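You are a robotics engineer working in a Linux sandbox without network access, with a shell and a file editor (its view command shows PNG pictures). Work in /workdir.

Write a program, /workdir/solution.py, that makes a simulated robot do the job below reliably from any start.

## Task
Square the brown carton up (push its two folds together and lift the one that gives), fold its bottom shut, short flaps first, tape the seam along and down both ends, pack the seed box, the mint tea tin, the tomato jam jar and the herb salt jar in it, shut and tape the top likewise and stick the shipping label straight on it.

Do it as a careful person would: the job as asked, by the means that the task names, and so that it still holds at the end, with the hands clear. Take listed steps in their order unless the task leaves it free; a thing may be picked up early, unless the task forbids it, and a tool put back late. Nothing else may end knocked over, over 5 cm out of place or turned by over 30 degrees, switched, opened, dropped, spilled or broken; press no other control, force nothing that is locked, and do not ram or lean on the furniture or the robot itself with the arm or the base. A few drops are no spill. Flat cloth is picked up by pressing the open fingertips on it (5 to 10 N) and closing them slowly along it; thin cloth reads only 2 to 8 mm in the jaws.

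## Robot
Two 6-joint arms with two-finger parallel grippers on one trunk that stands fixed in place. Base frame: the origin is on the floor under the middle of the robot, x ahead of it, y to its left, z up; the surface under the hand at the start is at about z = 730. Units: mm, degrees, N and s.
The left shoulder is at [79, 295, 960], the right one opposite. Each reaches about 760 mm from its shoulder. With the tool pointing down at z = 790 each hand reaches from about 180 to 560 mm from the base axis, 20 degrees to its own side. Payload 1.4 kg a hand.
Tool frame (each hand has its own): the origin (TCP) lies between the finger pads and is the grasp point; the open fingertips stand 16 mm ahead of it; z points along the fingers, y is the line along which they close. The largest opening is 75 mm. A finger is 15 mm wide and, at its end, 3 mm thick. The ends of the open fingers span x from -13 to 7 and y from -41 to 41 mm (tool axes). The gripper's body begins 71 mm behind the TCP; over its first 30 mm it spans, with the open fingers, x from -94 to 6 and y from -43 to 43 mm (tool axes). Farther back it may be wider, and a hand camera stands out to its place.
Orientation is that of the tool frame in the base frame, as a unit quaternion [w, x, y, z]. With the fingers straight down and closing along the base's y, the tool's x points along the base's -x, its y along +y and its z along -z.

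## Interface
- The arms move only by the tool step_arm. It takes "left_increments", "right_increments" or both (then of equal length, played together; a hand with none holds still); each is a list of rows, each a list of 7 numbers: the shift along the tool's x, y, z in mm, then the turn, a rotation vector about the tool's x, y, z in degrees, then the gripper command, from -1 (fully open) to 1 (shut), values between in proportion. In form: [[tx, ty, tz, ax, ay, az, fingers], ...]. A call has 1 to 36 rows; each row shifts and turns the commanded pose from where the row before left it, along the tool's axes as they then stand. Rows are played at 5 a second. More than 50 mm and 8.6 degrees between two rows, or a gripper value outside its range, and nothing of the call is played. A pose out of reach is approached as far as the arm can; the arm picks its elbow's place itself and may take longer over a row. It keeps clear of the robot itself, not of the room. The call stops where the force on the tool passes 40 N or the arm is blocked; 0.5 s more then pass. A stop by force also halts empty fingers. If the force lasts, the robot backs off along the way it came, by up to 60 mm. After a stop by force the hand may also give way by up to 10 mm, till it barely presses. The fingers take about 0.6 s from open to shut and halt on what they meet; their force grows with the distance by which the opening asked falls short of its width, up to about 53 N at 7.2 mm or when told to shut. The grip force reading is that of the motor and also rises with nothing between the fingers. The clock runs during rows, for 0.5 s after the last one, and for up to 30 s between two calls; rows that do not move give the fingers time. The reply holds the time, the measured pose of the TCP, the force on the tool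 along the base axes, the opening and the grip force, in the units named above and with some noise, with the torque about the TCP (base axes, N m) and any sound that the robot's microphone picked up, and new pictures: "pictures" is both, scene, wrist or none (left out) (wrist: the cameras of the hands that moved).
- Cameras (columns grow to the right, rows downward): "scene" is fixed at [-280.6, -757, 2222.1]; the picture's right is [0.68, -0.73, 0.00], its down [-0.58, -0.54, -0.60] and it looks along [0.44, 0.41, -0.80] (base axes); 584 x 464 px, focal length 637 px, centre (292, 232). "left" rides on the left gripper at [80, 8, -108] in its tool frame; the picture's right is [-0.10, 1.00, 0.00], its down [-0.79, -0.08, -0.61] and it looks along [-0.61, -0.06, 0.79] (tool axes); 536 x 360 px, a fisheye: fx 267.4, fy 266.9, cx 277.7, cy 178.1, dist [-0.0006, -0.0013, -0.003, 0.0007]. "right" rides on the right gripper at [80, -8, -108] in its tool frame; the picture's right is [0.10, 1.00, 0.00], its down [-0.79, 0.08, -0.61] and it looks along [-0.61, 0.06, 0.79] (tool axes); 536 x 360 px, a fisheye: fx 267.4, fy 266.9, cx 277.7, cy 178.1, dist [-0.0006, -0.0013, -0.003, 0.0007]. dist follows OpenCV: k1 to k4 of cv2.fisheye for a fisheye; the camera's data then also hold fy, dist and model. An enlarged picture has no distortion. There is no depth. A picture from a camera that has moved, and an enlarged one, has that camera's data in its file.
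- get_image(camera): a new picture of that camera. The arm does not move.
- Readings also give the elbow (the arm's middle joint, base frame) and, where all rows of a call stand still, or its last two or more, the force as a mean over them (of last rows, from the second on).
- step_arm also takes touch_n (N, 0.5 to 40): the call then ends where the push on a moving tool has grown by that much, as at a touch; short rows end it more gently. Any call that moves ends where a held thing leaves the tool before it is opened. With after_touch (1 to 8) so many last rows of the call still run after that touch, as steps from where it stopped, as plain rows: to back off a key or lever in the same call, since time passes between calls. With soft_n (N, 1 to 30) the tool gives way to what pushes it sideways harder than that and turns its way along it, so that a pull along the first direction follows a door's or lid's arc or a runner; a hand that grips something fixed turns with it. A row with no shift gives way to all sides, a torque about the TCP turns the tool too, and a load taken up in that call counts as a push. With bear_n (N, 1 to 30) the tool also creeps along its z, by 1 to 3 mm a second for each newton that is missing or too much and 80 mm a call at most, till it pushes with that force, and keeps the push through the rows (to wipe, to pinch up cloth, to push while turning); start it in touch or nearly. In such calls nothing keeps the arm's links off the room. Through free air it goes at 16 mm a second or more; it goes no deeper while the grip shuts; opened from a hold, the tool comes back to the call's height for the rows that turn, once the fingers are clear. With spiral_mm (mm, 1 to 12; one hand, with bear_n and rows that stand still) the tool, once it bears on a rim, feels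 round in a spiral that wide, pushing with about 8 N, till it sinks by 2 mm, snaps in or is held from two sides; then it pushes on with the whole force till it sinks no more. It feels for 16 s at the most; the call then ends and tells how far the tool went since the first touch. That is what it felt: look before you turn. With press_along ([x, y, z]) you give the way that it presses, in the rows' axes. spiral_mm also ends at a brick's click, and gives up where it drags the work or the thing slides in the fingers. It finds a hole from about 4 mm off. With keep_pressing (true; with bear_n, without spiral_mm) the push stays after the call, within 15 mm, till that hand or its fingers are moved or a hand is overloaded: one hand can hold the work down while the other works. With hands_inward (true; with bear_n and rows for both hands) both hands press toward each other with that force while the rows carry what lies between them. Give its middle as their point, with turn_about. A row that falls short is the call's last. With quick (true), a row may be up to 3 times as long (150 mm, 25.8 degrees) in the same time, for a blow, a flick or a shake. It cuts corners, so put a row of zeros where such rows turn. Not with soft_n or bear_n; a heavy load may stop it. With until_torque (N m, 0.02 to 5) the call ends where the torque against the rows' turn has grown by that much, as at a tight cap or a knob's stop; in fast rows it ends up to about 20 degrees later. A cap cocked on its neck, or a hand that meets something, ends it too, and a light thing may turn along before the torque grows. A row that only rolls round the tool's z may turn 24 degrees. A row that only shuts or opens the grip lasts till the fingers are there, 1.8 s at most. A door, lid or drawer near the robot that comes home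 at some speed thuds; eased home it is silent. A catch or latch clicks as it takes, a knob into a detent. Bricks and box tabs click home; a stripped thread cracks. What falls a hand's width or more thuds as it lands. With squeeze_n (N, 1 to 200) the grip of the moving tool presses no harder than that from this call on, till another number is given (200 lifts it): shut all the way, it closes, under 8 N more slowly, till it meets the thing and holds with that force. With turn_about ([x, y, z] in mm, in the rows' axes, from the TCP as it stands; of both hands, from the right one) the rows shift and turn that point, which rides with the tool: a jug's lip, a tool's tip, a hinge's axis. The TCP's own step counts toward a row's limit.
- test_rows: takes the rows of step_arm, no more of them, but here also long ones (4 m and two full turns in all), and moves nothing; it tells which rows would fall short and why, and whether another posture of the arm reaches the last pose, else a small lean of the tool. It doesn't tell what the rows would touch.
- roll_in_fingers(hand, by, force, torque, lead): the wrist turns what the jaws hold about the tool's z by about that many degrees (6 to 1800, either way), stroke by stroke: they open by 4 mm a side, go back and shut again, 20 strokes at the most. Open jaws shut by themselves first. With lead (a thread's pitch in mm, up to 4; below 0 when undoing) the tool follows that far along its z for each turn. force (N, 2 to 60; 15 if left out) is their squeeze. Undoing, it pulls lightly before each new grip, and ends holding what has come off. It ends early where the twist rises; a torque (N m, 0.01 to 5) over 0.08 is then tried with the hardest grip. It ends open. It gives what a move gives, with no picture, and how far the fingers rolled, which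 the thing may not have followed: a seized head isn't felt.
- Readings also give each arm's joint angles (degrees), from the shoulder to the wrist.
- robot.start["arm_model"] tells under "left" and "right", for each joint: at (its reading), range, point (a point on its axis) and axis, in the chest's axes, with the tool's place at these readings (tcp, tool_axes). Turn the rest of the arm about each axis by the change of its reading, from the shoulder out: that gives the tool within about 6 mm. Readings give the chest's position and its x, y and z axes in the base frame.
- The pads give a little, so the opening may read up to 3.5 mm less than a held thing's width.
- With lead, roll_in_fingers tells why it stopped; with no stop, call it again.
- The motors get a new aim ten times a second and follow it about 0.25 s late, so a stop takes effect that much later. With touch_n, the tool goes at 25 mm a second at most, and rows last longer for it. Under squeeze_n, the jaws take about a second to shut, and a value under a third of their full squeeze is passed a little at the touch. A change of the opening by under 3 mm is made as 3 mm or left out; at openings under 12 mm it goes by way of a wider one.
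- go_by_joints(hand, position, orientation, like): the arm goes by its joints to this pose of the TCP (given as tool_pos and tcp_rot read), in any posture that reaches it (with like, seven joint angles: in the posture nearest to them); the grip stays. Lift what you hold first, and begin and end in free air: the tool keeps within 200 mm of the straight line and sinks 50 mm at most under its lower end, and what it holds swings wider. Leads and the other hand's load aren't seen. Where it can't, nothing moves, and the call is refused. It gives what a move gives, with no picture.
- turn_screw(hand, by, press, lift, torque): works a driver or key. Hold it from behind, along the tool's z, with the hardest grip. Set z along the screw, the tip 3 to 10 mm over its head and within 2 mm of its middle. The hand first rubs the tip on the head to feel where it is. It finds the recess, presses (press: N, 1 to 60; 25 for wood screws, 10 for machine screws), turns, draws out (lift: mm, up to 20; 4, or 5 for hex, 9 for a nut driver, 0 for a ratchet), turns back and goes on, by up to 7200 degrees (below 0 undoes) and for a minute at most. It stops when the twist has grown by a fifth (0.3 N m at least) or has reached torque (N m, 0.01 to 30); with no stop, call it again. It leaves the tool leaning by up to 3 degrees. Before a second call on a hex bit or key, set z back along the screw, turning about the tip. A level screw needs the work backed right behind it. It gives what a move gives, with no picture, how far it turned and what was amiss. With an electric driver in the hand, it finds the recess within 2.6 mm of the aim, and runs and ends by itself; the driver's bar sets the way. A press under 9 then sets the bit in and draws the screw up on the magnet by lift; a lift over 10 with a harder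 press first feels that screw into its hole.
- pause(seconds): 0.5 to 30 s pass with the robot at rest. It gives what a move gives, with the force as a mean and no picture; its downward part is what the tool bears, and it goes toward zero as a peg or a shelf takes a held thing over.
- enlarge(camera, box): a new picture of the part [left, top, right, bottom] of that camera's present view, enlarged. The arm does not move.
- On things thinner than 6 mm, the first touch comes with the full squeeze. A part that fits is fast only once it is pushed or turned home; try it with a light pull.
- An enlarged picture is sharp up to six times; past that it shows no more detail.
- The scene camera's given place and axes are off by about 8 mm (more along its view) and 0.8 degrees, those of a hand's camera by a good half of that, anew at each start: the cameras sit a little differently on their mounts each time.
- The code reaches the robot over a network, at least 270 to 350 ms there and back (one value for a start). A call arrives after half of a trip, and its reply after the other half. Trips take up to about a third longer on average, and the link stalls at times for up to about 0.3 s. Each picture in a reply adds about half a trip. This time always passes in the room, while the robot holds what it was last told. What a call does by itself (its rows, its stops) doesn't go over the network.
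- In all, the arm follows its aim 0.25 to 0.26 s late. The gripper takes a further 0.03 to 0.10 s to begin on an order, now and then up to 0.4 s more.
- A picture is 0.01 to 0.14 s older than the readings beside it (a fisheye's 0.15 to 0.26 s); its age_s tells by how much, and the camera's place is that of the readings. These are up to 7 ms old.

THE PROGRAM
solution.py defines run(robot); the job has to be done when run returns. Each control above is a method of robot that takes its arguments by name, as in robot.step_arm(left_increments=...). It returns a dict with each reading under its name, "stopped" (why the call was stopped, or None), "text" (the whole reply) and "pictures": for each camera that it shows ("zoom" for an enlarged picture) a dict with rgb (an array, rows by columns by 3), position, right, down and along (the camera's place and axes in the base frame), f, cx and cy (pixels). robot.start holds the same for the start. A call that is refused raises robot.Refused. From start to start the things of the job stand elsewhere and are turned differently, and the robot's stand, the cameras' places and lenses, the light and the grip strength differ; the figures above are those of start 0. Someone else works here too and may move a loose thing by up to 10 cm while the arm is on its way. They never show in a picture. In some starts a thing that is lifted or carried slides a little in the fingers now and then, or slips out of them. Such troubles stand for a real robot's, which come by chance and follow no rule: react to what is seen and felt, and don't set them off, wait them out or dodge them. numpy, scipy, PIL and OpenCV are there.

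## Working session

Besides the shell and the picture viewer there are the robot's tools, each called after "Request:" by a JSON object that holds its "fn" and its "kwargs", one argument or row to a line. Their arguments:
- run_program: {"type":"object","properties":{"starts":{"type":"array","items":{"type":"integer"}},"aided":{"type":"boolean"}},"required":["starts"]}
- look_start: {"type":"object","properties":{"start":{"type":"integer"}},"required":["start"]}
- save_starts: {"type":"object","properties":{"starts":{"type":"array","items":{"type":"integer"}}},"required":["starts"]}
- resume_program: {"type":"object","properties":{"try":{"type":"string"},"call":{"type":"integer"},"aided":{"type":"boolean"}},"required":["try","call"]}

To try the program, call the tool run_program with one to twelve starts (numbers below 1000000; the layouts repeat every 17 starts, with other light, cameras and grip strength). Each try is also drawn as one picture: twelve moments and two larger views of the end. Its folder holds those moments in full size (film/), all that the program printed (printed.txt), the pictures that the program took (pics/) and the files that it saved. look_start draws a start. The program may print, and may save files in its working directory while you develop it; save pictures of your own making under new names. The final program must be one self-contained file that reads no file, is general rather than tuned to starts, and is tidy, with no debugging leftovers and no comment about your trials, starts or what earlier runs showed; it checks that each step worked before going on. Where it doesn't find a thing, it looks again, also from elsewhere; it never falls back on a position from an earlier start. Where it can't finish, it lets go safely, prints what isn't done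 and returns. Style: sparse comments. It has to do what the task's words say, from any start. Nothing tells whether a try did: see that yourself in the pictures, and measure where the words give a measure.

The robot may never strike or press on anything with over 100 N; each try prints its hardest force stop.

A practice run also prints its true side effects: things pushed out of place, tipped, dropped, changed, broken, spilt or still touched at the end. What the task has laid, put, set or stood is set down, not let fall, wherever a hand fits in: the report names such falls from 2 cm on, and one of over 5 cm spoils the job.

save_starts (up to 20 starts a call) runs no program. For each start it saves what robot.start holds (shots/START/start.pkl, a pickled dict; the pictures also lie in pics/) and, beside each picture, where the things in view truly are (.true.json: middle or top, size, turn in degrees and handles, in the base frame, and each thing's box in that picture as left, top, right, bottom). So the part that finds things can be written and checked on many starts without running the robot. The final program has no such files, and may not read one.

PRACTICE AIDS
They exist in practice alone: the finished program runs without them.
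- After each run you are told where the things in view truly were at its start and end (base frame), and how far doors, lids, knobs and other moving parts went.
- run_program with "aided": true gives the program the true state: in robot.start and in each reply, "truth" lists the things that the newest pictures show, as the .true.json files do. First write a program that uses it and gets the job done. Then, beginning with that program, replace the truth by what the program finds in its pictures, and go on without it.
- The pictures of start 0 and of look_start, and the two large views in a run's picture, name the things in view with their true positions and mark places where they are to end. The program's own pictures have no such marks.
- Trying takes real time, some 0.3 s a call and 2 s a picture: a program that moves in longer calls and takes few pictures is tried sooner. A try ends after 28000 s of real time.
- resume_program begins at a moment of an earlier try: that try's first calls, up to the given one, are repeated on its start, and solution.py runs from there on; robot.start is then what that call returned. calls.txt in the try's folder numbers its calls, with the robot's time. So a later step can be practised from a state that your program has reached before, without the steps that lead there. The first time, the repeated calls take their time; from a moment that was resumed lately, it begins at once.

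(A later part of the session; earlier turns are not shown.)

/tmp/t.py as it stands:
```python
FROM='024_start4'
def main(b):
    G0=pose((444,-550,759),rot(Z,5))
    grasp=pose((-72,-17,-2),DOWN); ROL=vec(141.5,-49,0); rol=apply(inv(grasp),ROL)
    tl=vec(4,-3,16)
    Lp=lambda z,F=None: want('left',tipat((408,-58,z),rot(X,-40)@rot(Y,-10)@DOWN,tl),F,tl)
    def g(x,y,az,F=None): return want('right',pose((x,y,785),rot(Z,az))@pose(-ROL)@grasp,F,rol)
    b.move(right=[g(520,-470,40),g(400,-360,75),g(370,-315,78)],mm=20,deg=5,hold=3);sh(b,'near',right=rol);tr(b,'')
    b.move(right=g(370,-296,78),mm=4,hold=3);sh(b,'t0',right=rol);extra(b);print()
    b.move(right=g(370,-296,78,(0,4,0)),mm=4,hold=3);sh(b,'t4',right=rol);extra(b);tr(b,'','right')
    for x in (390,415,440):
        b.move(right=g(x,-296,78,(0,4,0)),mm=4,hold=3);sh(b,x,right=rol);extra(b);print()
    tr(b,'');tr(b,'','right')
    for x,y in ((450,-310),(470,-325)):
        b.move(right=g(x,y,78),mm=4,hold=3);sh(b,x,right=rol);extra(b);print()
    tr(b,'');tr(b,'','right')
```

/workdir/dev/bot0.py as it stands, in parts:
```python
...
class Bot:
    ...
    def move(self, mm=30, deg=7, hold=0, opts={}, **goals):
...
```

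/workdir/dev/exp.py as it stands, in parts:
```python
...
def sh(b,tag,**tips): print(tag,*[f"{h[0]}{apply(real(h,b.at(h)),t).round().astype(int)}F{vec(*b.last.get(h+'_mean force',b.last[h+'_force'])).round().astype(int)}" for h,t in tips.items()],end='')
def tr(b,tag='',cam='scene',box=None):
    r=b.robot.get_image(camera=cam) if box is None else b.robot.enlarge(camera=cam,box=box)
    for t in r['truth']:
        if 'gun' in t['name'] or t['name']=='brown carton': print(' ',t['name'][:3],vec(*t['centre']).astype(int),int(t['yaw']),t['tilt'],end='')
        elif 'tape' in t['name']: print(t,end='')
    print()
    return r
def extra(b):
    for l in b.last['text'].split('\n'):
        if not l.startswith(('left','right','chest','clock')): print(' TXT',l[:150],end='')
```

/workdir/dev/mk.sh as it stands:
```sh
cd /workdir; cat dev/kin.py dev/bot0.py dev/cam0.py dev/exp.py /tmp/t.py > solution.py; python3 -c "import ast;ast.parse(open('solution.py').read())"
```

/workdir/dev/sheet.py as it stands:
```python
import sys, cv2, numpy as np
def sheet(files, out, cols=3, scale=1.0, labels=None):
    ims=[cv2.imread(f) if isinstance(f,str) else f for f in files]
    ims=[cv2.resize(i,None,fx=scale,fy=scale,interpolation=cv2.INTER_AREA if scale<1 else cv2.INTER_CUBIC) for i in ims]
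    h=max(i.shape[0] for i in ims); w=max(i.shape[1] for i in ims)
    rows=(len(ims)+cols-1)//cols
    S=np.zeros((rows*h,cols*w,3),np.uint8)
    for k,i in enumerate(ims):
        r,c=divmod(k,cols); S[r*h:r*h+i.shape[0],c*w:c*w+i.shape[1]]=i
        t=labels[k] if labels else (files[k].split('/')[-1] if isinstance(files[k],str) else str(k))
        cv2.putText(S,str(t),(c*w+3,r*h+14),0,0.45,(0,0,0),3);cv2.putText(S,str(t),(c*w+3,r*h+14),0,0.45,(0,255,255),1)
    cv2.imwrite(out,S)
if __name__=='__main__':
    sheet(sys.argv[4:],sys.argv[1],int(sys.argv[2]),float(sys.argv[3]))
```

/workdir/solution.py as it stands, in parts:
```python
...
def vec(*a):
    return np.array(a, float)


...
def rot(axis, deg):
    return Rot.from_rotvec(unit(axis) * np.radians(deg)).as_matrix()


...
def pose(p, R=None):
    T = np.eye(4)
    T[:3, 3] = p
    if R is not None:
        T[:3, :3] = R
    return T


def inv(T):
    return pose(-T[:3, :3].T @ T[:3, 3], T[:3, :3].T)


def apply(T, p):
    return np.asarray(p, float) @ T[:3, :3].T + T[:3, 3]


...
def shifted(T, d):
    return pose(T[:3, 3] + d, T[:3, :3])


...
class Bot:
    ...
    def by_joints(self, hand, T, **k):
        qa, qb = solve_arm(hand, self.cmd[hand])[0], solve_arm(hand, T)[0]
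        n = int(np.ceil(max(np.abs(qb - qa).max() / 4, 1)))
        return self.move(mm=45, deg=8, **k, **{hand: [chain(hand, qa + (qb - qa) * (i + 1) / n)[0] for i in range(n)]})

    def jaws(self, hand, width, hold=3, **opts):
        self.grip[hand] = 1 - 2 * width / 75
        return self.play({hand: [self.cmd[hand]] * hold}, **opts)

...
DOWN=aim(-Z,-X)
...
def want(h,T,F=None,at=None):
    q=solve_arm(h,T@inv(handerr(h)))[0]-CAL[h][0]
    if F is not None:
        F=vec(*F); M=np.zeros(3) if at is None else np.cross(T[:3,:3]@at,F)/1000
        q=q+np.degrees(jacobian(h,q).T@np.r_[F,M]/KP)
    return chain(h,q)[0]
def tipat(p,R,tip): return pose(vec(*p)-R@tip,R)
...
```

View /workdir/dev/v/a.png

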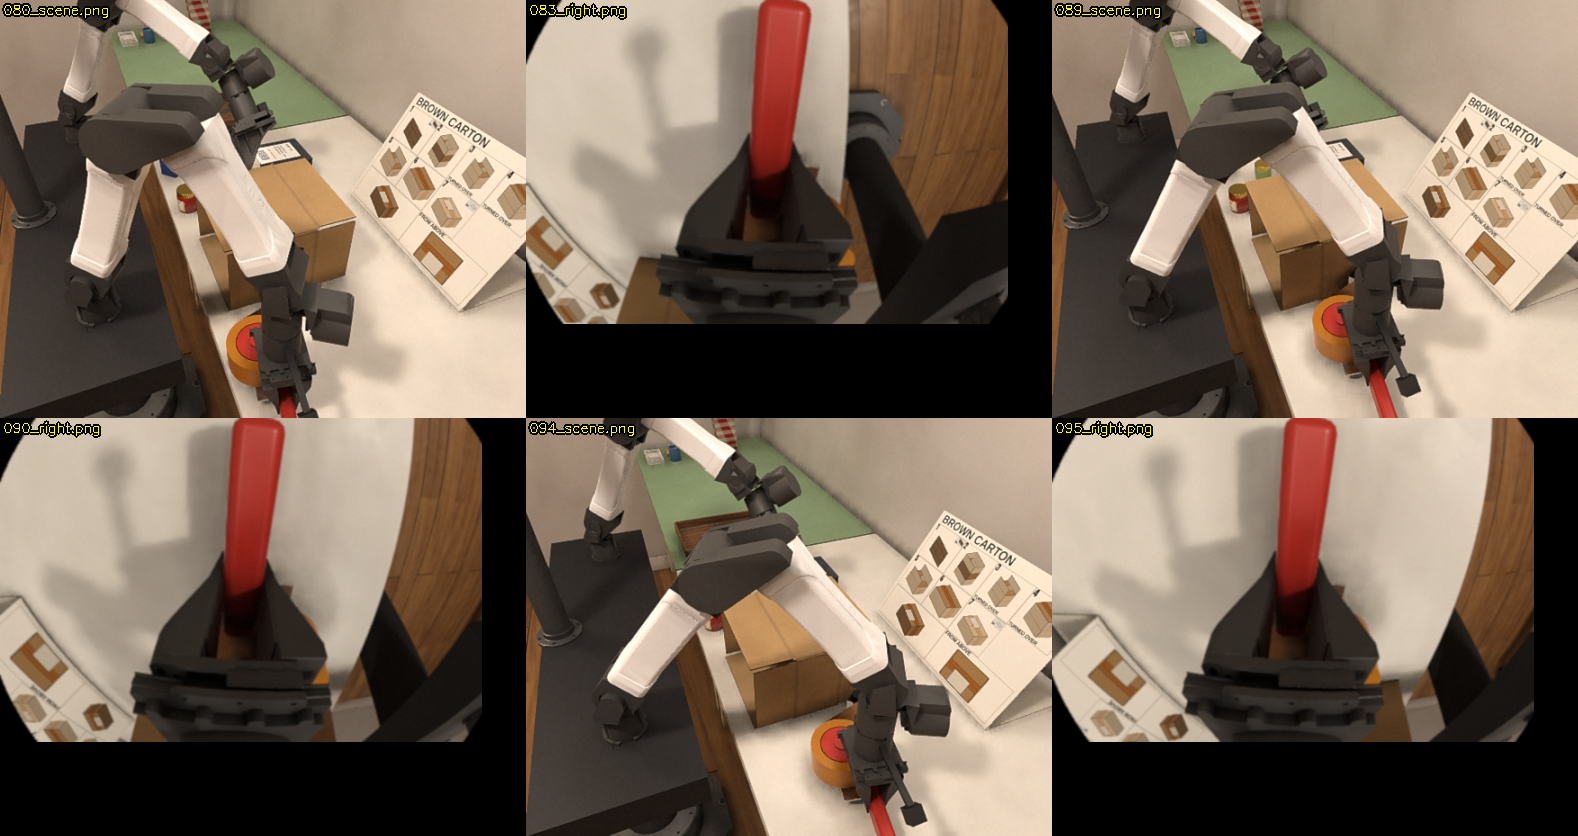

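```bash
cd /workdir; python3 - <<'EOF'
s=open('/tmp/t.py').read()
s=s[:s.index("    b.move(right=g(370,-296,78)")]+'''    for y in (-290,-282,-274):
        b.move(right=g(370,y,78),mm=4,hold=3);sh(b,y,right=rol);extra(b);tr(b)
    for x in (390,415,440):
        b.move(right=g(x,-274,78),mm=4,hold=3);sh(b,x,right=rol);extra(b);print()
    tr(b,'',box=[250,200,450,400])
    for x,y in ((450,-310),(470,-335)):
        b.move(right=g(x,y,78),mm=4,hold=3);sh(b,x,right=rol);extra(b);print()
    tr(b,'',box=[250,200,450,400])
'''
open('/tmp/t.py','w').write(s)
EOF
sh dev/mk.sh; python3 dev/dry.py 024_start4 56
```

```text
 | IK problems: 0
```

Request:
{"fn": "resume_program", "kwargs": {
  "try": "runs/024_start4",
  "call": 56,
  "aided": true
}}

```text
start 4: the program ran to its end; ended at 120 s after 15 calls; force stops 0; side effects: parcel back is still touched; parcel gun is still touched; picture: runs/026_start4/film.png
truly, at the start (base frame, mm): brown carton middle [410.0, -137.0, 732.0], turned -90.0 degrees; seed box middle [415.0, 60.0, 745.0], turned -82.0 degrees; brown carton inside top [365.0, -137.0, 813.0], turned -90.0 degrees; mint tea tin middle [280.0, 249.0, 762.0], turned 134.0 degrees; tomato jam jar middle [281.0, 71.0, 761.0], turned -89.0 degrees; herb salt jar middle [371.0, 170.0, 759.0], turned 123.0 degrees; shipping label middle [545.0, 128.0, 805.0], turned -90.0 degrees; brown carton left bottom flap middle [323.0, -102.0, 738.0], turned to 0.0 degrees (shut 90.0, open 0.0); brown carton front bottom flap middle [319.0, -137.0, 732.0], turned to 0.0 degrees (shut 90.0, open 0.0); brown carton left wall middle [410.0, -102.0, 738.0], turned to 2.0 degrees (shut 90.0, open 0.0); brown carton back bottom flap middle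 [319.0, -297.0, 741.0], turned to 0.0 degrees (shut 90.0, open 0.0); brown carton left top flap middle [497.0, -102.0, 738.0], turned to 0.0 degrees (shut 90.0, open 0.0); brown carton back wall middle [410.0, -297.0, 741.0], turned to 178.0 degrees (shut 90.0, open 0.0); brown carton front top flap middle [501.0, -137.0, 732.0], turned to 0.0 degrees (shut 90.0, open 0.0); brown carton right bottom flap middle [323.0, -332.0, 735.0], turned to -0.0 degrees (shut 90.0, open 0.0); brown carton right wall middle [410.0, -332.0, 735.0], turned to 2.0 degrees (shut 90.0, open 0.0)
truly, at the end (base frame, mm): brown carton middle [412.0, -163.0, 732.0], turned -88.0 degrees; seed box middle [415.0, 60.0, 745.0], turned -82.0 degrees; tomato jam jar middle [281.0, 71.0, 761.0], turned -89.0 degrees; shipping label middle [545.0, 128.0, 805.0], turned -90.0 degrees; red tape gun middle [396.0, -470.0, 780.0], turned 78.0 degrees; brown carton left wall middle [408.0, -49.0, 814.0], turned to 87.8 degrees (shut 90.0, open 0.0); brown carton back wall middle [412.0, -169.0, 895.0], turned to 92.2 degrees (shut 90.0, open 0.0); brown carton left bottom flap middle [321.0, -52.0, 814.0], turned to 0.0 degrees (shut 90.0, open 0.0); brown carton left top flap middle [495.0, -46.0, 814.0], turned to 0.0 degrees (shut 90.0, open 0.0); brown carton back bottom flap middle [321.0, -172.0, 895.0], turned to 0.0 degrees (shut 90.0, open 0.0); brown carton back top flap middle [504.0, -165.0, 895.0], turned to 0.0 degrees (shut 90.0, open 0.0); brown carton front bottom flap middle [321.0, -166.0, 732.0], turned to 0.0 degrees (shut 90.0, open 0.0); brown carton front top flap middle [503.0, -159.0, 732.0], turned to 0.0 degrees (shut 90.0, open 0.0); brown carton right wall middle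 [416.0, -282.0, 814.0], turned to 87.8 degrees (shut 90.0, open 0.0); brown carton right bottom flap middle [329.0, -285.0, 813.0], turned to 0.1 degrees (shut 90.0, open 0.0); brown carton right top flap middle [504.0, -279.0, 813.0], turned to 0.2 degrees (shut 90.0, open 0.0)
truly, parts that move: brown carton left bottom flap turns from 90 (shut) to 0 (open) degrees: 0 at the start, 0 to 0 on the way, 0 at the end; brown carton front bottom flap turns from 90 (shut) to 0 (open) degrees: 0 at the start, 0 to 0 on the way, 0 at the end; brown carton left wall turns from 90 (shut) to 0 (open) degrees: 2 at the start, 2 to 88.8 on the way, 87.8 at the end; brown carton back bottom flap turns from 90 (shut) to 0 (open) degrees: 0 at the start, 0 to 0 on the way, 0 at the end; brown carton left top flap turns from 90 (shut) to 0 (open) degrees: 0 at the start, 0 to 0 on the way, 0 at the end; brown carton back wall turns from 90 (shut) to 0 (open) degrees: 178 at the start, 91.2 to 178 on the way, 92.2 at the end; brown carton front top flap turns from 90 (shut) to 0 (open) degrees: 0 at the start, 0 to 0 on the way, 0 at the end; brown carton right bottom flap turns from 90 (shut) to 0 (open) degrees: -0 at the start, -0 to 0.1 on the way, 0.1 at the end
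resumed 90.6 90.6
near r[ 372 -316  781]F[ 1 -1 -5]  bro [ 408 -165  732] -90 0  red [ 293 -447  777] 78 2
-290 r[ 371 -293  780]F[ 2 -2 -5]  bro [ 408 -165  732] -90 0  red [ 293 -426  777] 78 2
-282 r[ 375 -292  777]F[ 1 -4 -5]  bro [ 408 -165  732] -90 0  red [ 295 -425  777] 77 4
-274 r[ 378 -291  773]F[ 1 -7 -5]  bro [ 408 -165  732] -90 0  red [ 297 -423  776] 76 6
390 r[ 398 -290  774]F[-2 -4 -3]
415 r[ 421 -289  774]F[-2 -3 -4]
440 r[ 444 -288  774]F[-3 -2 -4]
  bro [ 412 -163  732] -88 0  red [ 365 -421  779] 77 5
450 r[ 453 -314  780]F[-2  2 -3]
470 r[ 474 -340  781]F[-3  2 -3]
  bro [ 412 -163  732] -88 0  red [ 396 -470  780] 78 3
```

```bash
cd /workdir; python3 dev/sheet.py dev/v/a.png 2 1.0 $(ls runs/026_start4/pics/*zoom.png | tail -2)
```

```text
(no output)
```

View /workdir/dev/v/a.png

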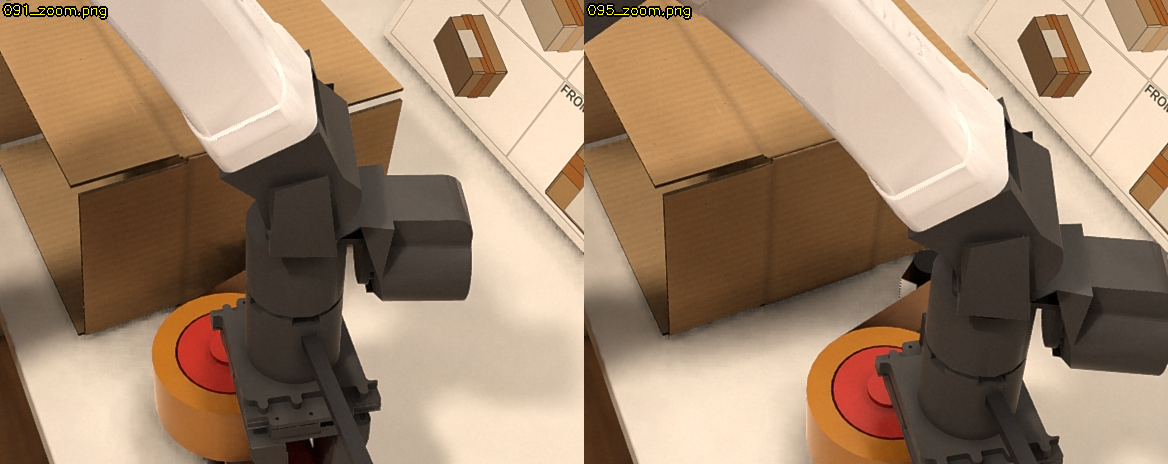

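```bash
cd /workdir; python3 - <<'EOF'
import cv2,numpy as np
a=cv2.imread('runs/026_start4/pics/095_zoom.png'); print(a.shape)
c=a[170:370,130:400].astype(float); c=np.clip((c/255)**0.6*280,0,255).astype(np.uint8)
c=cv2.resize(c,None,fx=3,fy=3,interpolation=cv2.INTER_CUBIC)
b=cv2.imread('runs/004_start4/pics/012_zoom.png'); b=cv2.resize(b[130:400,150:420],(600,600),interpolation=cv2.INTER_CUBIC)
cv2.imwrite('dev/v/a.png',np.hstack([c,b]))
EOF
```

```text
(464, 584, 3)
```

View /workdir/dev/v/a.png

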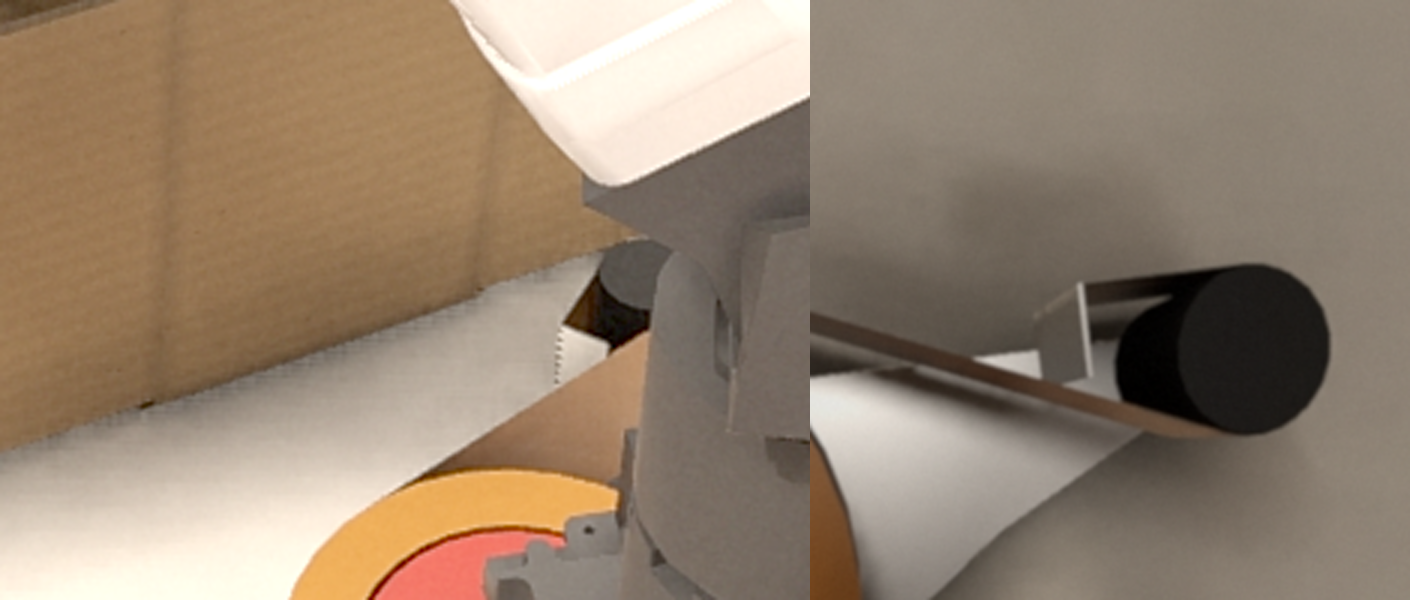

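```bash
cd /workdir
cat > /tmp/t.py <<'EOF'
FROM='024_start4'
def main(b):
    grasp=pose((-72,-17,-2),DOWN); ROL=vec(141.5,-49,0)
    tl=vec(4,-3,16)
    Lp=lambda z,F=None: want('left',tipat((408,-58,z),rot(X,-40)@rot(Y,-10)@DOWN,tl),F,tl)
    G=pose((440,-490,759),rot(Z,62))
    b.move(right=want('right',shifted(G,vec(0,0,25))@grasp),mm=20,deg=5)
    b.move(right=want('right',G@grasp),mm=6,hold=3)
    b.jaws('right',60,hold=4)
    b.move(right=want('right',shifted(G,vec(0,0,70))@grasp));tr(b,'down')
    grasp=pose((-48,-17,-2),rot(Z,180)@DOWN); rol=apply(inv(grasp),ROL)
    b.by_joints('right',want('right',shifted(G,vec(0,0,70))@grasp))
    b.move(right=want('right',G@grasp),mm=10,hold=3)
    b.jaws('right',0,hold=6);print(b.last['right_width'])
    def g(x,y,az,F=(0,0,0),z=790):
        return want('right',pose((x,y,z),rot(Z,az))@pose(-ROL)@grasp,vec(*F)+(0,0,1.7),rol)
    b.move(right=want('right',shifted(G,vec(0,0,30))@grasp),left=Lp(896,(0,0,-20)),mm=8)
    b.move(right=[g(480,-350,90),g(385,-315,120)],mm=20,deg=5,hold=3);sh(b,'near',right=rol);tr(b,'','right')
    b.move(right=g(385,-294,120),mm=4,hold=3);sh(b,'t',right=rol);tr(b,'','right')
    for F in (5,10,15):
        b.move(right=g(385,-294,120,(0,F,0)),mm=4,hold=3);sh(b,F,right=rol);extra(b);tr(b,'','right')
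    for x in (410,440):
        b.move(right=g(x,-294,120,(0,12,0)),mm=4,hold=3);sh(b,x,right=rol);extra(b);print()
    tr(b,'','right')
    for x,y in ((440,-296),(450,-310),(470,-325)):
        b.move(right=g(x,y,120),mm=4,hold=3);sh(b,x,right=rol);extra(b);print()
    tr(b,'','right')
EOF
sh dev/mk.sh; python3 dev/dry.py 024_start4 56
```

```text
IK! right (array([-25.6,  81.2,  15.2,  83.8,  88.3,  30.8]), np.float64(-0.10047188888694336))
IK! right (array([-26.1,  81.5,  15.2,  83.4,  88.3,  30.3]), np.float64(-0.10045921328787699)) | IK problems: 2
```

Request:
{"fn": "resume_program", "kwargs": {
  "try": "runs/024_start4",
  "call": 56,
  "aided": true
}}

```text
start 4: the program ran to its end; ended at 147 s after 27 calls; force stops 0; side effects: parcel back is still touched; parcel gun is still touched; picture: runs/027_start4/film.png
truly, at the start (base frame, mm): brown carton middle [410.0, -137.0, 732.0], turned -90.0 degrees; seed box middle [415.0, 60.0, 745.0], turned -82.0 degrees; brown carton inside top [365.0, -137.0, 813.0], turned -90.0 degrees; mint tea tin middle [280.0, 249.0, 762.0], turned 134.0 degrees; tomato jam jar middle [281.0, 71.0, 761.0], turned -89.0 degrees; herb salt jar middle [371.0, 170.0, 759.0], turned 123.0 degrees; shipping label middle [545.0, 128.0, 805.0], turned -90.0 degrees; brown carton left bottom flap middle [323.0, -102.0, 738.0], turned to 0.0 degrees (shut 90.0, open 0.0); brown carton front bottom flap middle [319.0, -137.0, 732.0], turned to 0.0 degrees (shut 90.0, open 0.0); brown carton left wall middle [410.0, -102.0, 738.0], turned to 2.0 degrees (shut 90.0, open 0.0); brown carton back bottom flap middle [319.0, -297.0, 741.0], turned to 0.0 degrees (shut 90.0, open 0.0); brown carton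 left top flap middle [497.0, -102.0, 738.0], turned to 0.0 degrees (shut 90.0, open 0.0); brown carton back wall middle [410.0, -297.0, 741.0], turned to 178.0 degrees (shut 90.0, open 0.0); brown carton front top flap middle [501.0, -137.0, 732.0], turned to 0.0 degrees (shut 90.0, open 0.0); brown carton right bottom flap middle [323.0, -332.0, 735.0], turned to -0.0 degrees (shut 90.0, open 0.0); brown carton right wall middle [410.0, -332.0, 735.0], turned to 2.0 degrees (shut 90.0, open 0.0)
truly, at the end (base frame, mm): brown carton middle [423.0, -156.0, 732.0], turned -82.0 degrees; seed box middle [415.0, 60.0, 745.0], turned -82.0 degrees; mint tea tin middle [280.0, 249.0, 762.0], turned 134.0 degrees; tomato jam jar middle [281.0, 71.0, 761.0], turned -89.0 degrees; herb salt jar middle [371.0, 170.0, 759.0], turned 123.0 degrees; shipping label middle [545.0, 128.0, 805.0], turned -90.0 degrees; red tape gun middle [487.0, -465.0, 783.0], turned 120.0 degrees; brown carton left wall middle [409.0, -47.0, 813.0], turned to 85.2 degrees (shut 90.0, open 0.0); brown carton back wall middle [425.0, -169.0, 895.0], turned to 94.8 degrees (shut 90.0, open 0.0); brown carton left bottom flap middle [322.0, -58.0, 813.0], turned to 0.0 degrees (shut 90.0, open 0.0); brown carton left top flap middle [495.0, -35.0, 813.0], turned to 0.0 degrees (shut 90.0, open 0.0); brown carton back bottom flap middle [334.0, -181.0, 895.0], turned to 0.1 degrees (shut 90.0, open 0.0); brown carton back top flap middle [515.0, -157.0, 895.0], turned to 0.1 degrees (shut 90.0, open 0.0); brown carton front bottom flap middle [333.0, -168.0, 732.0], turned to 0.1 degrees (shut 90.0, open 0.0); brown carton right top flap middle [526.0, -267.0, 813.0], turned to 0.2 degrees (shut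 90.0, open 0.0); brown carton front top flap middle [514.0, -144.0, 732.0], turned to 0.1 degrees (shut 90.0, open 0.0)
truly, parts that move: brown carton left bottom flap turns from 90 (shut) to 0 (open) degrees: 0 at the start, 0 to 0 on the way, 0 at the end; brown carton front bottom flap turns from 90 (shut) to 0 (open) degrees: 0 at the start, 0 to 0.1 on the way, 0.1 at the end; brown carton left wall turns from 90 (shut) to 0 (open) degrees: 2 at the start, 2 to 88.8 on the way, 85.2 at the end; brown carton back bottom flap turns from 90 (shut) to 0 (open) degrees: 0 at the start, 0 to 0.1 on the way, 0.1 at the end; brown carton left top flap turns from 90 (shut) to 0 (open) degrees: 0 at the start, 0 to 0 on the way, 0 at the end; brown carton back wall turns from 90 (shut) to 0 (open) degrees: 178 at the start, 91.2 to 178 on the way, 94.8 at the end; brown carton front top flap turns from 90 (shut) to 0 (open) degrees: 0 at the start, 0 to 0.1 on the way, 0.1 at the end; brown carton right bottom flap turns from 90 (shut) to 0 (open) degrees: -0 at the start, -0 to 0.1 on the way, 0.1 at the end
resumed 90.6 90.6
  bro [ 408 -165  732] -90 0  red [ 440 -495  759] 61 0
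21.8
near r[ 391 -316  784]F[ 2 -1 -4]  bro [ 408 -165  732] -90 0  red [ 422 -470  782] 119 1
t r[ 385 -296  784]F[ 4 -2 -5]  bro [ 408 -165  732] -90 0  red [ 420 -450  782] 120 1
5 r[ 391 -290  786]F[ 0 -3 -5]  bro [ 408 -165  732] -90 0  red [ 423 -447  783] 119 2
10 r[ 394 -289  787]F[-3 -5 -5]  bro [ 409 -165  732] -90 0  red [ 424 -446  783] 119 2
15 r[ 396 -285  787]F[  2 -13  -4]  bro [ 409 -164  732] -90 0  red [ 423 -445  782] 118 2
410 r[ 430 -281  791]F[ 1 -8 -4]
440 r[ 466 -276  794]F[-5 -2 -5]
  bro [ 423 -156  732] -83 0  red [ 488 -435  788] 116 3
440 r[ 445 -294  785]F[ 2 -1 -4]
IK! right (array([-25.6,  81.2,  15.2,  83.8,  88.3,  30.8]), np.float64(-0.10047188888694336))
450 r[ 455 -307  787]F[-3  2 -4]
IK! right (array([-26.1,  81.5,  15.2,  83.4,  88.3,  30.3]), np.float64(-0.10045921328787699))
470 r[ 453 -312  784]F[-2  1 -3]
  bro [ 423 -156  732] -82 0  red [ 487 -465  783] 120 3
```

```bash
cd /workdir; python3 dev/sheet.py dev/v/a.png 2 1.2 $(ls runs/027_start4/pics/*right.png | tail -7 | sed -n '1p;5p;6p;7p')
```

```text
(no output)
```

View /workdir/dev/v/a.png

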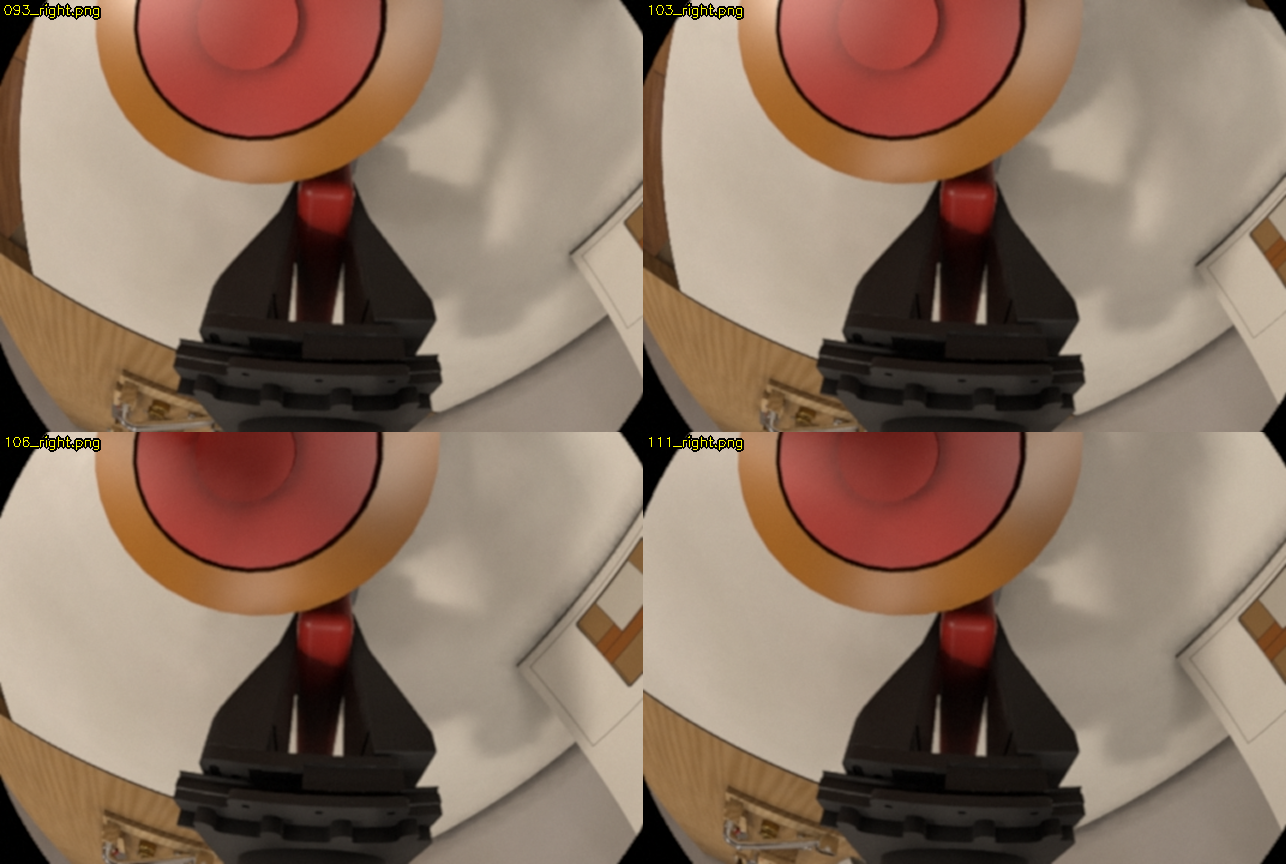

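```bash
cd /workdir; python3 - <<'EOF'
import cv2,numpy as np
a=cv2.imread('runs/027_start4/film.png'); print(a.shape)
cv2.imwrite('dev/v/a.png',cv2.resize(a[600:,:640],None,fx=1.8,fy=1.8,interpolation=cv2.INTER_CUBIC))
EOF
```

```text
(1000, 1280, 3)
```

View /workdir/dev/v/a.png

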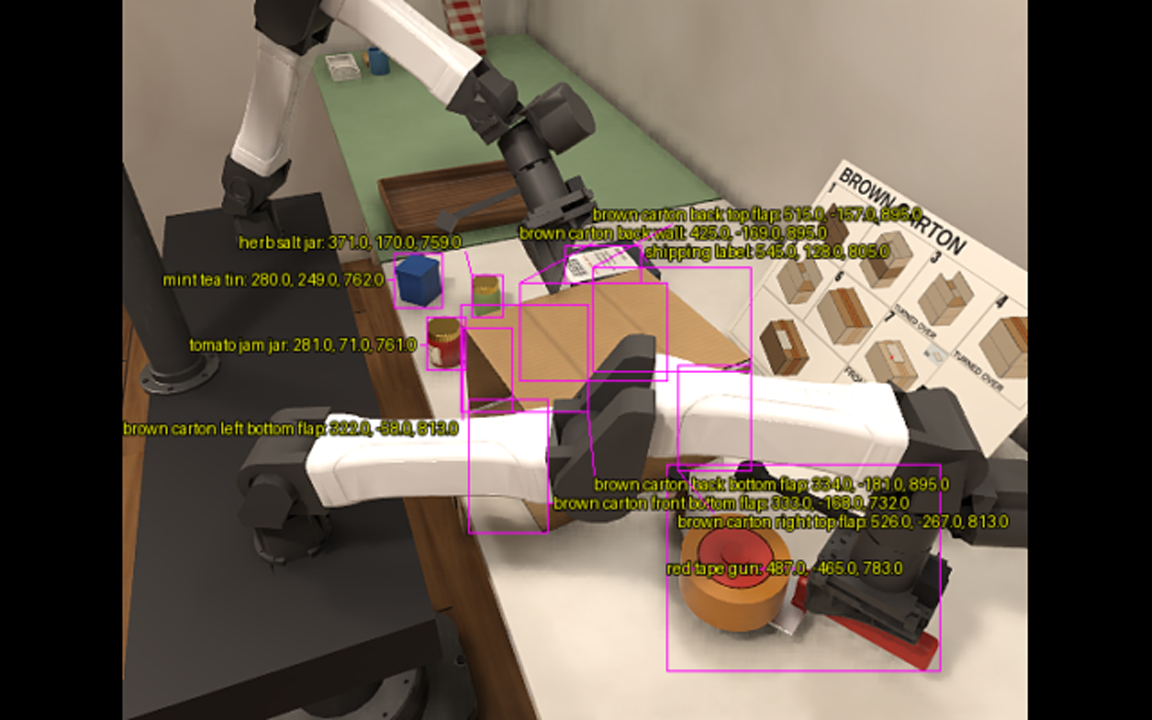

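```bash
cd /workdir; tail -2 runs/027_start4/calls.txt; cat > /tmp/t.py <<'EOF'
FROM='027_start4'
def main(b):
    ROL=vec(141.5,-49,0)
    grasp=pose((-48,-17,-2),rot(Z,180)@DOWN); rol=apply(inv(grasp),ROL)
    def g(x,y,az,F=(0,0,0),z=790):
        return want('right',pose((x,y,z),rot(Z,az))@pose(-ROL)@grasp,vec(*F)+(0,0,1.7),rol)
    for v in ((450,-340,100),(430,-380,80),(430,-450,60)):
        b.move(right=g(*v),mm=10,deg=4,hold=3);sh(b,v,right=rol);extra(b);print()
    tr(b,'',box=[200,200,450,400])
EOF
sh dev/mk.sh; python3 dev/dry.py 027_start4 82
```

```text
82 146.5 s step_arm
83 146.8 s get_image
 | IK problems: 0
```

Request:
{"fn": "resume_program", "kwargs": {
  "try": "runs/027_start4",
  "call": 82,
  "aided": true
}}

```text
start 4: the program ran to its end; ended at 156 s after 4 calls; force stops 0; side effects: parcel back is still touched; parcel gun is still touched; picture: runs/028_start4/film.png
truly, at the start (base frame, mm): brown carton middle [410.0, -137.0, 732.0], turned -90.0 degrees; seed box middle [415.0, 60.0, 745.0], turned -82.0 degrees; brown carton inside top [365.0, -137.0, 813.0], turned -90.0 degrees; mint tea tin middle [280.0, 249.0, 762.0], turned 134.0 degrees; tomato jam jar middle [281.0, 71.0, 761.0], turned -89.0 degrees; herb salt jar middle [371.0, 170.0, 759.0], turned 123.0 degrees; shipping label middle [545.0, 128.0, 805.0], turned -90.0 degrees; brown carton left bottom flap middle [323.0, -102.0, 738.0], turned to 0.0 degrees (shut 90.0, open 0.0); brown carton front bottom flap middle [319.0, -137.0, 732.0], turned to 0.0 degrees (shut 90.0, open 0.0); brown carton left wall middle [410.0, -102.0, 738.0], turned to 2.0 degrees (shut 90.0, open 0.0); brown carton back bottom flap middle [319.0, -297.0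, 741.0], turned to 0.0 degrees (shut 90.0, open 0.0); brown carton left top flap middle [497.0, -102.0, 738.0], turned to 0.0 degrees (shut 90.0, open 0.0); brown carton back wall middle [410.0, -297.0, 741.0], turned to 178.0 degrees (shut 90.0, open 0.0); brown carton front top flap middle [501.0, -137.0, 732.0], turned to 0.0 degrees (shut 90.0, open 0.0); brown carton right bottom flap middle [323.0, -332.0, 735.0], turned to -0.0 degrees (shut 90.0, open 0.0); brown carton right wall middle [410.0, -332.0, 735.0], turned to 2.0 degrees (shut 90.0, open 0.0)
truly, at the end (base frame, mm): brown carton middle [423.0, -156.0, 732.0], turned -82.0 degrees; seed box middle [415.0, 60.0, 745.0], turned -82.0 degrees; mint tea tin middle [280.0, 249.0, 762.0], turned 134.0 degrees; tomato jam jar middle [281.0, 71.0, 761.0], turned -89.0 degrees; shipping label middle [545.0, 128.0, 805.0], turned -90.0 degrees; red tape gun middle [317.0, -552.0, 782.0], turned 61.0 degrees; brown carton left wall middle [409.0, -47.0, 813.0], turned to 85.0 degrees (shut 90.0, open 0.0); brown carton back wall middle [425.0, -170.0, 895.0], turned to 95.0 degrees (shut 90.0, open 0.0); brown carton left bottom flap middle [322.0, -58.0, 813.0], turned to 0.0 degrees (shut 90.0, open 0.0); brown carton left top flap middle [495.0, -35.0, 813.0], turned to 0.0 degrees (shut 90.0, open 0.0); brown carton back bottom flap middle [334.0, -182.0, 895.0], turned to 0.1 degrees (shut 90.0, open 0.0); brown carton back top flap middle [515.0, -158.0, 895.0], turned to 0.1 degrees (shut 90.0, open 0.0); brown carton front bottom flap middle [333.0, -168.0, 732.0], turned to 0.1 degrees (shut 90.0, open 0.0); brown carton front top flap middle [514.0, -144.0, 732.0], turned to 0.1 degrees (shut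 90.0, open 0.0); brown carton right wall middle [439.0, -279.0, 813.0], turned to 85.0 degrees (shut 90.0, open 0.0); brown carton right bottom flap middle [353.0, -290.0, 813.0], turned to 0.1 degrees (shut 90.0, open 0.0)
truly, parts that move: brown carton left bottom flap turns from 90 (shut) to 0 (open) degrees: 0 at the start, 0 to 0 on the way, 0 at the end; brown carton front bottom flap turns from 90 (shut) to 0 (open) degrees: 0 at the start, 0 to 0.1 on the way, 0.1 at the end; brown carton left wall turns from 90 (shut) to 0 (open) degrees: 2 at the start, 2 to 88.8 on the way, 85 at the end; brown carton back bottom flap turns from 90 (shut) to 0 (open) degrees: 0 at the start, 0 to 0.1 on the way, 0.1 at the end; brown carton left top flap turns from 90 (shut) to 0 (open) degrees: 0 at the start, 0 to 0 on the way, 0 at the end; brown carton back wall turns from 90 (shut) to 0 (open) degrees: 178 at the start, 91.2 to 178 on the way, 95 at the end; brown carton front top flap turns from 90 (shut) to 0 (open) degrees: 0 at the start, 0 to 0.1 on the way, 0.1 at the end; brown carton right bottom flap turns from 90 (shut) to 0 (open) degrees: -0 at the start, -0 to 0.1 on the way, 0.1 at the end
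resumed 146.5 146.5
(450, -340, 100) r[ 452 -340  784]F[ 4 -3 -5]
(430, -380, 80) r[ 431 -379  786]F[ 2 -2 -5]
(430, -450, 60) r[ 430 -449  786]F[ 2 -3 -5]
  bro [ 423 -156  732] -82 0  red [ 317 -552  782] 61 1
```

```bash
cd /workdir; cp $(ls runs/028_start4/pics/*zoom.png | tail -1) dev/v/a.png
```

```text
(no output)
```

View /workdir/dev/v/a.png

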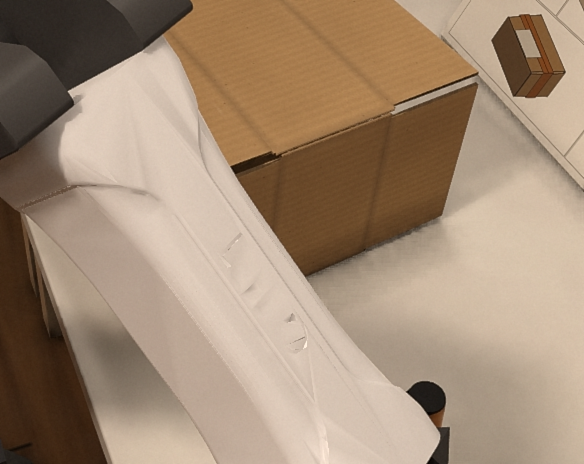

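```bash
cd /workdir; sed -n 57,70p runs/027_start4/calls.txt | tr '\n' ';'; cat > /tmp/t.py <<'EOF'
FROM='027_start4'
def main(b):
    ROL=vec(141.5,-49,0)
    grasp=pose((-48,-17,-2),rot(Z,180)@DOWN); rol=apply(inv(grasp),ROL)
    def g(x,y,az,F=(0,0,0),z=820):
        return want('right',pose((x,y,z),rot(Z,az))@pose(-ROL)@grasp,vec(*F)+(0,0,1.7),rol)
    for az in (120,50):
        b.move(right=g(400,-315,az),mm=15,deg=5)
        b.move(right=g(400,-294,az),mm=4,hold=3);sh(b,'t',right=rol);tr(b)
        b.move(right=g(400,-294,az,(0,9,0)),mm=4,hold=8);sh(b,'F',right=rol);extra(b);tr(b)
        b.move(right=g(425,-294,az,(0,7,0)),mm=2,hold=3);sh(b,'mv',right=rol);extra(b);print()
        b.move(right=g(425,-296,az),mm=4)
        for v in ((435,-320,az),(450,-350,85),(450,-400,70)):
            b.move(right=g(*v),mm=8,deg=4,hold=3);sh(b,'',right=rol);extra(b)
        b.move(right=g(520,-450,80),mm=20)
        tr(b,'',box=[200,200,450,400])
EOF
sh dev/mk.sh; python3 dev/dry.py 027_start4 66
```

```text
57 93.8 s step_arm;58 96.2 s step_arm;59 98.0 s step_arm;60 99.4 s step_arm;61 99.7 s get_image;62 107.9 s step_arm;63 110.2 s step_arm;64 113.0 s step_arm;65 115.3 s step_arm;66 116.9 s step_arm;67 121.0 s step_arm;68 121.3 s get_image;69 124.1 s step_arm;70 124.4 s get_image;IK! right (array([-44.2,  78. ,  15.1,  86.3,  87.8,  52.2]), np.float64(-0.10119731322350844))
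IK! right (array([-44.2,  78. ,  15.1,  86.3,  87.8,  52.2]), np.float64(-0.1011973132234516)) | IK problems: 2
```

```bash
cd /workdir; sed -i 's/g(520,-450,80)/g(540,-430,62)/' /tmp/t.py; sh dev/mk.sh; python3 dev/dry.py 027_start4 67
```

```text
 | IK problems: 0
```

Request:
{"fn": "resume_program", "kwargs": {
  "try": "runs/027_start4",
  "call": 67,
  "aided": true
}}

```text
start 4: the program ran to its end; ended at 178 s after 24 calls; force stops 0; side effects: parcel back is still touched; parcel gun is still touched; picture: runs/029_start4/film.png
truly, at the start (base frame, mm): brown carton middle [410.0, -137.0, 732.0], turned -90.0 degrees; seed box middle [415.0, 60.0, 745.0], turned -82.0 degrees; brown carton inside top [365.0, -137.0, 813.0], turned -90.0 degrees; mint tea tin middle [280.0, 249.0, 762.0], turned 134.0 degrees; tomato jam jar middle [281.0, 71.0, 761.0], turned -89.0 degrees; herb salt jar middle [371.0, 170.0, 759.0], turned 123.0 degrees; shipping label middle [545.0, 128.0, 805.0], turned -90.0 degrees; brown carton left bottom flap middle [323.0, -102.0, 738.0], turned to 0.0 degrees (shut 90.0, open 0.0); brown carton front bottom flap middle [319.0, -137.0, 732.0], turned to 0.0 degrees (shut 90.0, open 0.0); brown carton left wall middle [410.0, -102.0, 738.0], turned to 2.0 degrees (shut 90.0, open 0.0); brown carton back bottom flap middle [319.0, -297.0, 741.0], turned to 0.0 degrees (shut 90.0, open 0.0); brown carton left top flap middle [497.0, -102.0, 738.0], turned to 0.0 degrees (shut 90.0, open 0.0); brown carton back wall middle [410.0, -297.0, 741.0], turned to 178.0 degrees (shut 90.0, open 0.0); brown carton front top flap middle [501.0, -137.0, 732.0], turned to 0.0 degrees (shut 90.0, open 0.0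); brown carton right bottom flap middle [323.0, -332.0, 735.0], turned to -0.0 degrees (shut 90.0, open 0.0); brown carton right wall middle [410.0, -332.0, 735.0], turned to 2.0 degrees (shut 90.0, open 0.0)
truly, at the end (base frame, mm): brown carton middle [410.0, -164.0, 732.0], turned -89.0 degrees; seed box middle [415.0, 60.0, 745.0], turned -82.0 degrees; mint tea tin middle [280.0, 249.0, 762.0], turned 134.0 degrees; tomato jam jar middle [281.0, 71.0, 761.0], turned -89.0 degrees; herb salt jar middle [371.0, 170.0, 759.0], turned 123.0 degrees; shipping label middle [545.0, 128.0, 805.0], turned -90.0 degrees; red tape gun middle [430.0, -542.0, 814.0], turned 62.0 degrees; brown carton left wall middle [408.0, -51.0, 814.0], turned to 87.4 degrees (shut 90.0, open 0.0); brown carton back wall middle [410.0, -171.0, 895.0], turned to 92.6 degrees (shut 90.0, open 0.0); brown carton left bottom flap middle [321.0, -52.0, 814.0], turned to 0.0 degrees (shut 90.0, open 0.0); brown carton left top flap middle [496.0, -50.0, 814.0], turned to 0.0 degrees (shut 90.0, open 0.0); brown carton back bottom flap middle [319.0, -173.0, 895.0], turned to 0.1 degrees (shut 90.0, open 0.0); brown carton back top flap middle [501.0, -170.0, 895.0], turned to 0.1 degrees (shut 90.0, open 0.0); brown carton front bottom flap middle [319.0, -165.0, 732.0], turned to 0.1 degrees (shut 90.0, open 0.0); brown carton front top flap middle [501.0, -163.0, 732.0], turned to 0.1 degrees (shut 90.0, open 0.0); brown carton right wall middle [411.0, -285.0, 814.0], turned to 87.4 degrees (shut 90.0, open 0.0)
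truly, parts that move: brown carton left bottom flap turns from 90 (shut) to 0 (open) degrees: 0 at the start, 0 to 0 on the way, 0 at the end; brown carton front bottom flap turns from 90 (shut) to 0 (open) degrees: 0 at the start, 0 to 0.1 on the way, 0.1 at the end; brown carton left wall turns from 90 (shut) to 0 (open) degrees: 2 at the start, 2 to 88.9 on the way, 87.4 at the end; brown carton back bottom flap turns from 90 (shut) to 0 (open) degrees: 0 at the start, 0 to 0.1 on the way, 0.1 at the end; brown carton left top flap turns from 90 (shut) to 0 (open) degrees: 0 at the start, 0 to 0 on the way, 0 at the end; brown carton back wall turns from 90 (shut) to 0 (open) degrees: 178 at the start, 91.1 to 178 on the way, 92.6 at the end; brown carton front top flap turns from 90 (shut) to 0 (open) degrees: 0 at the start, 0 to 0.1 on the way, 0.1 at the end; brown carton right bottom flap turns from 90 (shut) to 0 (open) degrees: -0 at the start, -0 to 0.8 on the way, 0.8 at the end
resumed 121.0 121.0
t r[ 402 -295  813]F[ 5 -2 -5]  bro [ 408 -165  732] -90 0  red [ 435 -450  811] 120 1
F r[ 407 -289  816]F[-1 -6 -5]  bro [ 409 -165  732] -90 0  red [ 438 -447  813] 119 2
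mv r[ 434 -289  819]F[-6 -2 -4]
 r[ 442 -320  817]F[-4  2 -4] r[ 451 -350  815]F[ 3 -2 -5] r[ 449 -400  816]F[ 3 -3 -5]  bro [ 409 -165  732] -89 0  red [ 430 -541  816] 63 2
t r[ 402 -296  818]F[ 1 -2 -5]  bro [ 409 -165  732] -89 0  red [ 268 -377  813] 50 1
F r[ 398 -288  819]F[ 2 -9 -4]  bro [ 409 -165  732] -89 0  red [ 269 -377  812] 51 2
mv r[ 419 -287  818]F[-2 -5 -3]
 r[ 437 -324  818]F[-1  2 -4] r[ 455 -354  816]F[-3  2 -4] r[ 450 -402  815]F[ 1 -1 -5]  bro [ 410 -164  732] -89 0  red [ 430 -542  814] 62 4
```

```bash
cd /workdir; python3 dev/sheet.py dev/v/a.png 2 1.0 $(ls runs/029_start4/pics/*zoom.png | tail -2)
```

```text
(no output)
```

View /workdir/dev/v/a.png

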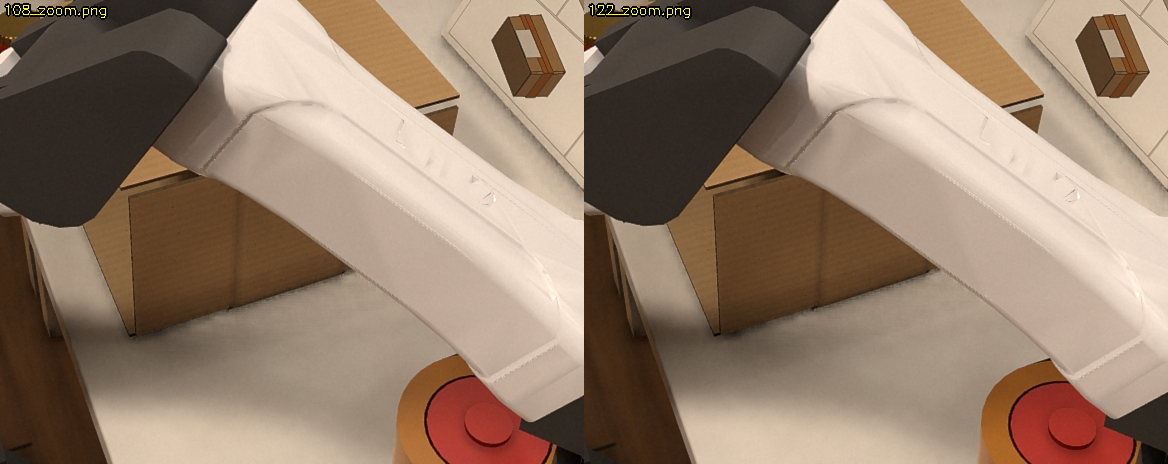

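```bash
cd /workdir; tail -2 runs/029_start4/calls.txt; cat > /tmp/t.py <<'EOF'
FROM='029_start4'
def main(b):
    ROL=vec(141.5,-49,0)
    grasp=pose((-48,-17,-2),rot(Z,180)@DOWN); rol=apply(inv(grasp),ROL)
    def g(x,y,az,F=(0,0,0),z=820):
        return want('right',pose((x,y,z),rot(Z,az))@pose(-ROL)@grasp,vec(*F)+(0,0,1.7),rol)
    b.move(right=g(420,-530,45),mm=15,hold=3);sh(b,'',right=rol)
    tr(b,'',box=[220,220,480,430])
EOF
sh dev/mk.sh; python3 dev/dry.py 029_start4 90
```

```text
90 177.8 s step_arm
91 178.1 s enlarge
 | IK problems: 0
```

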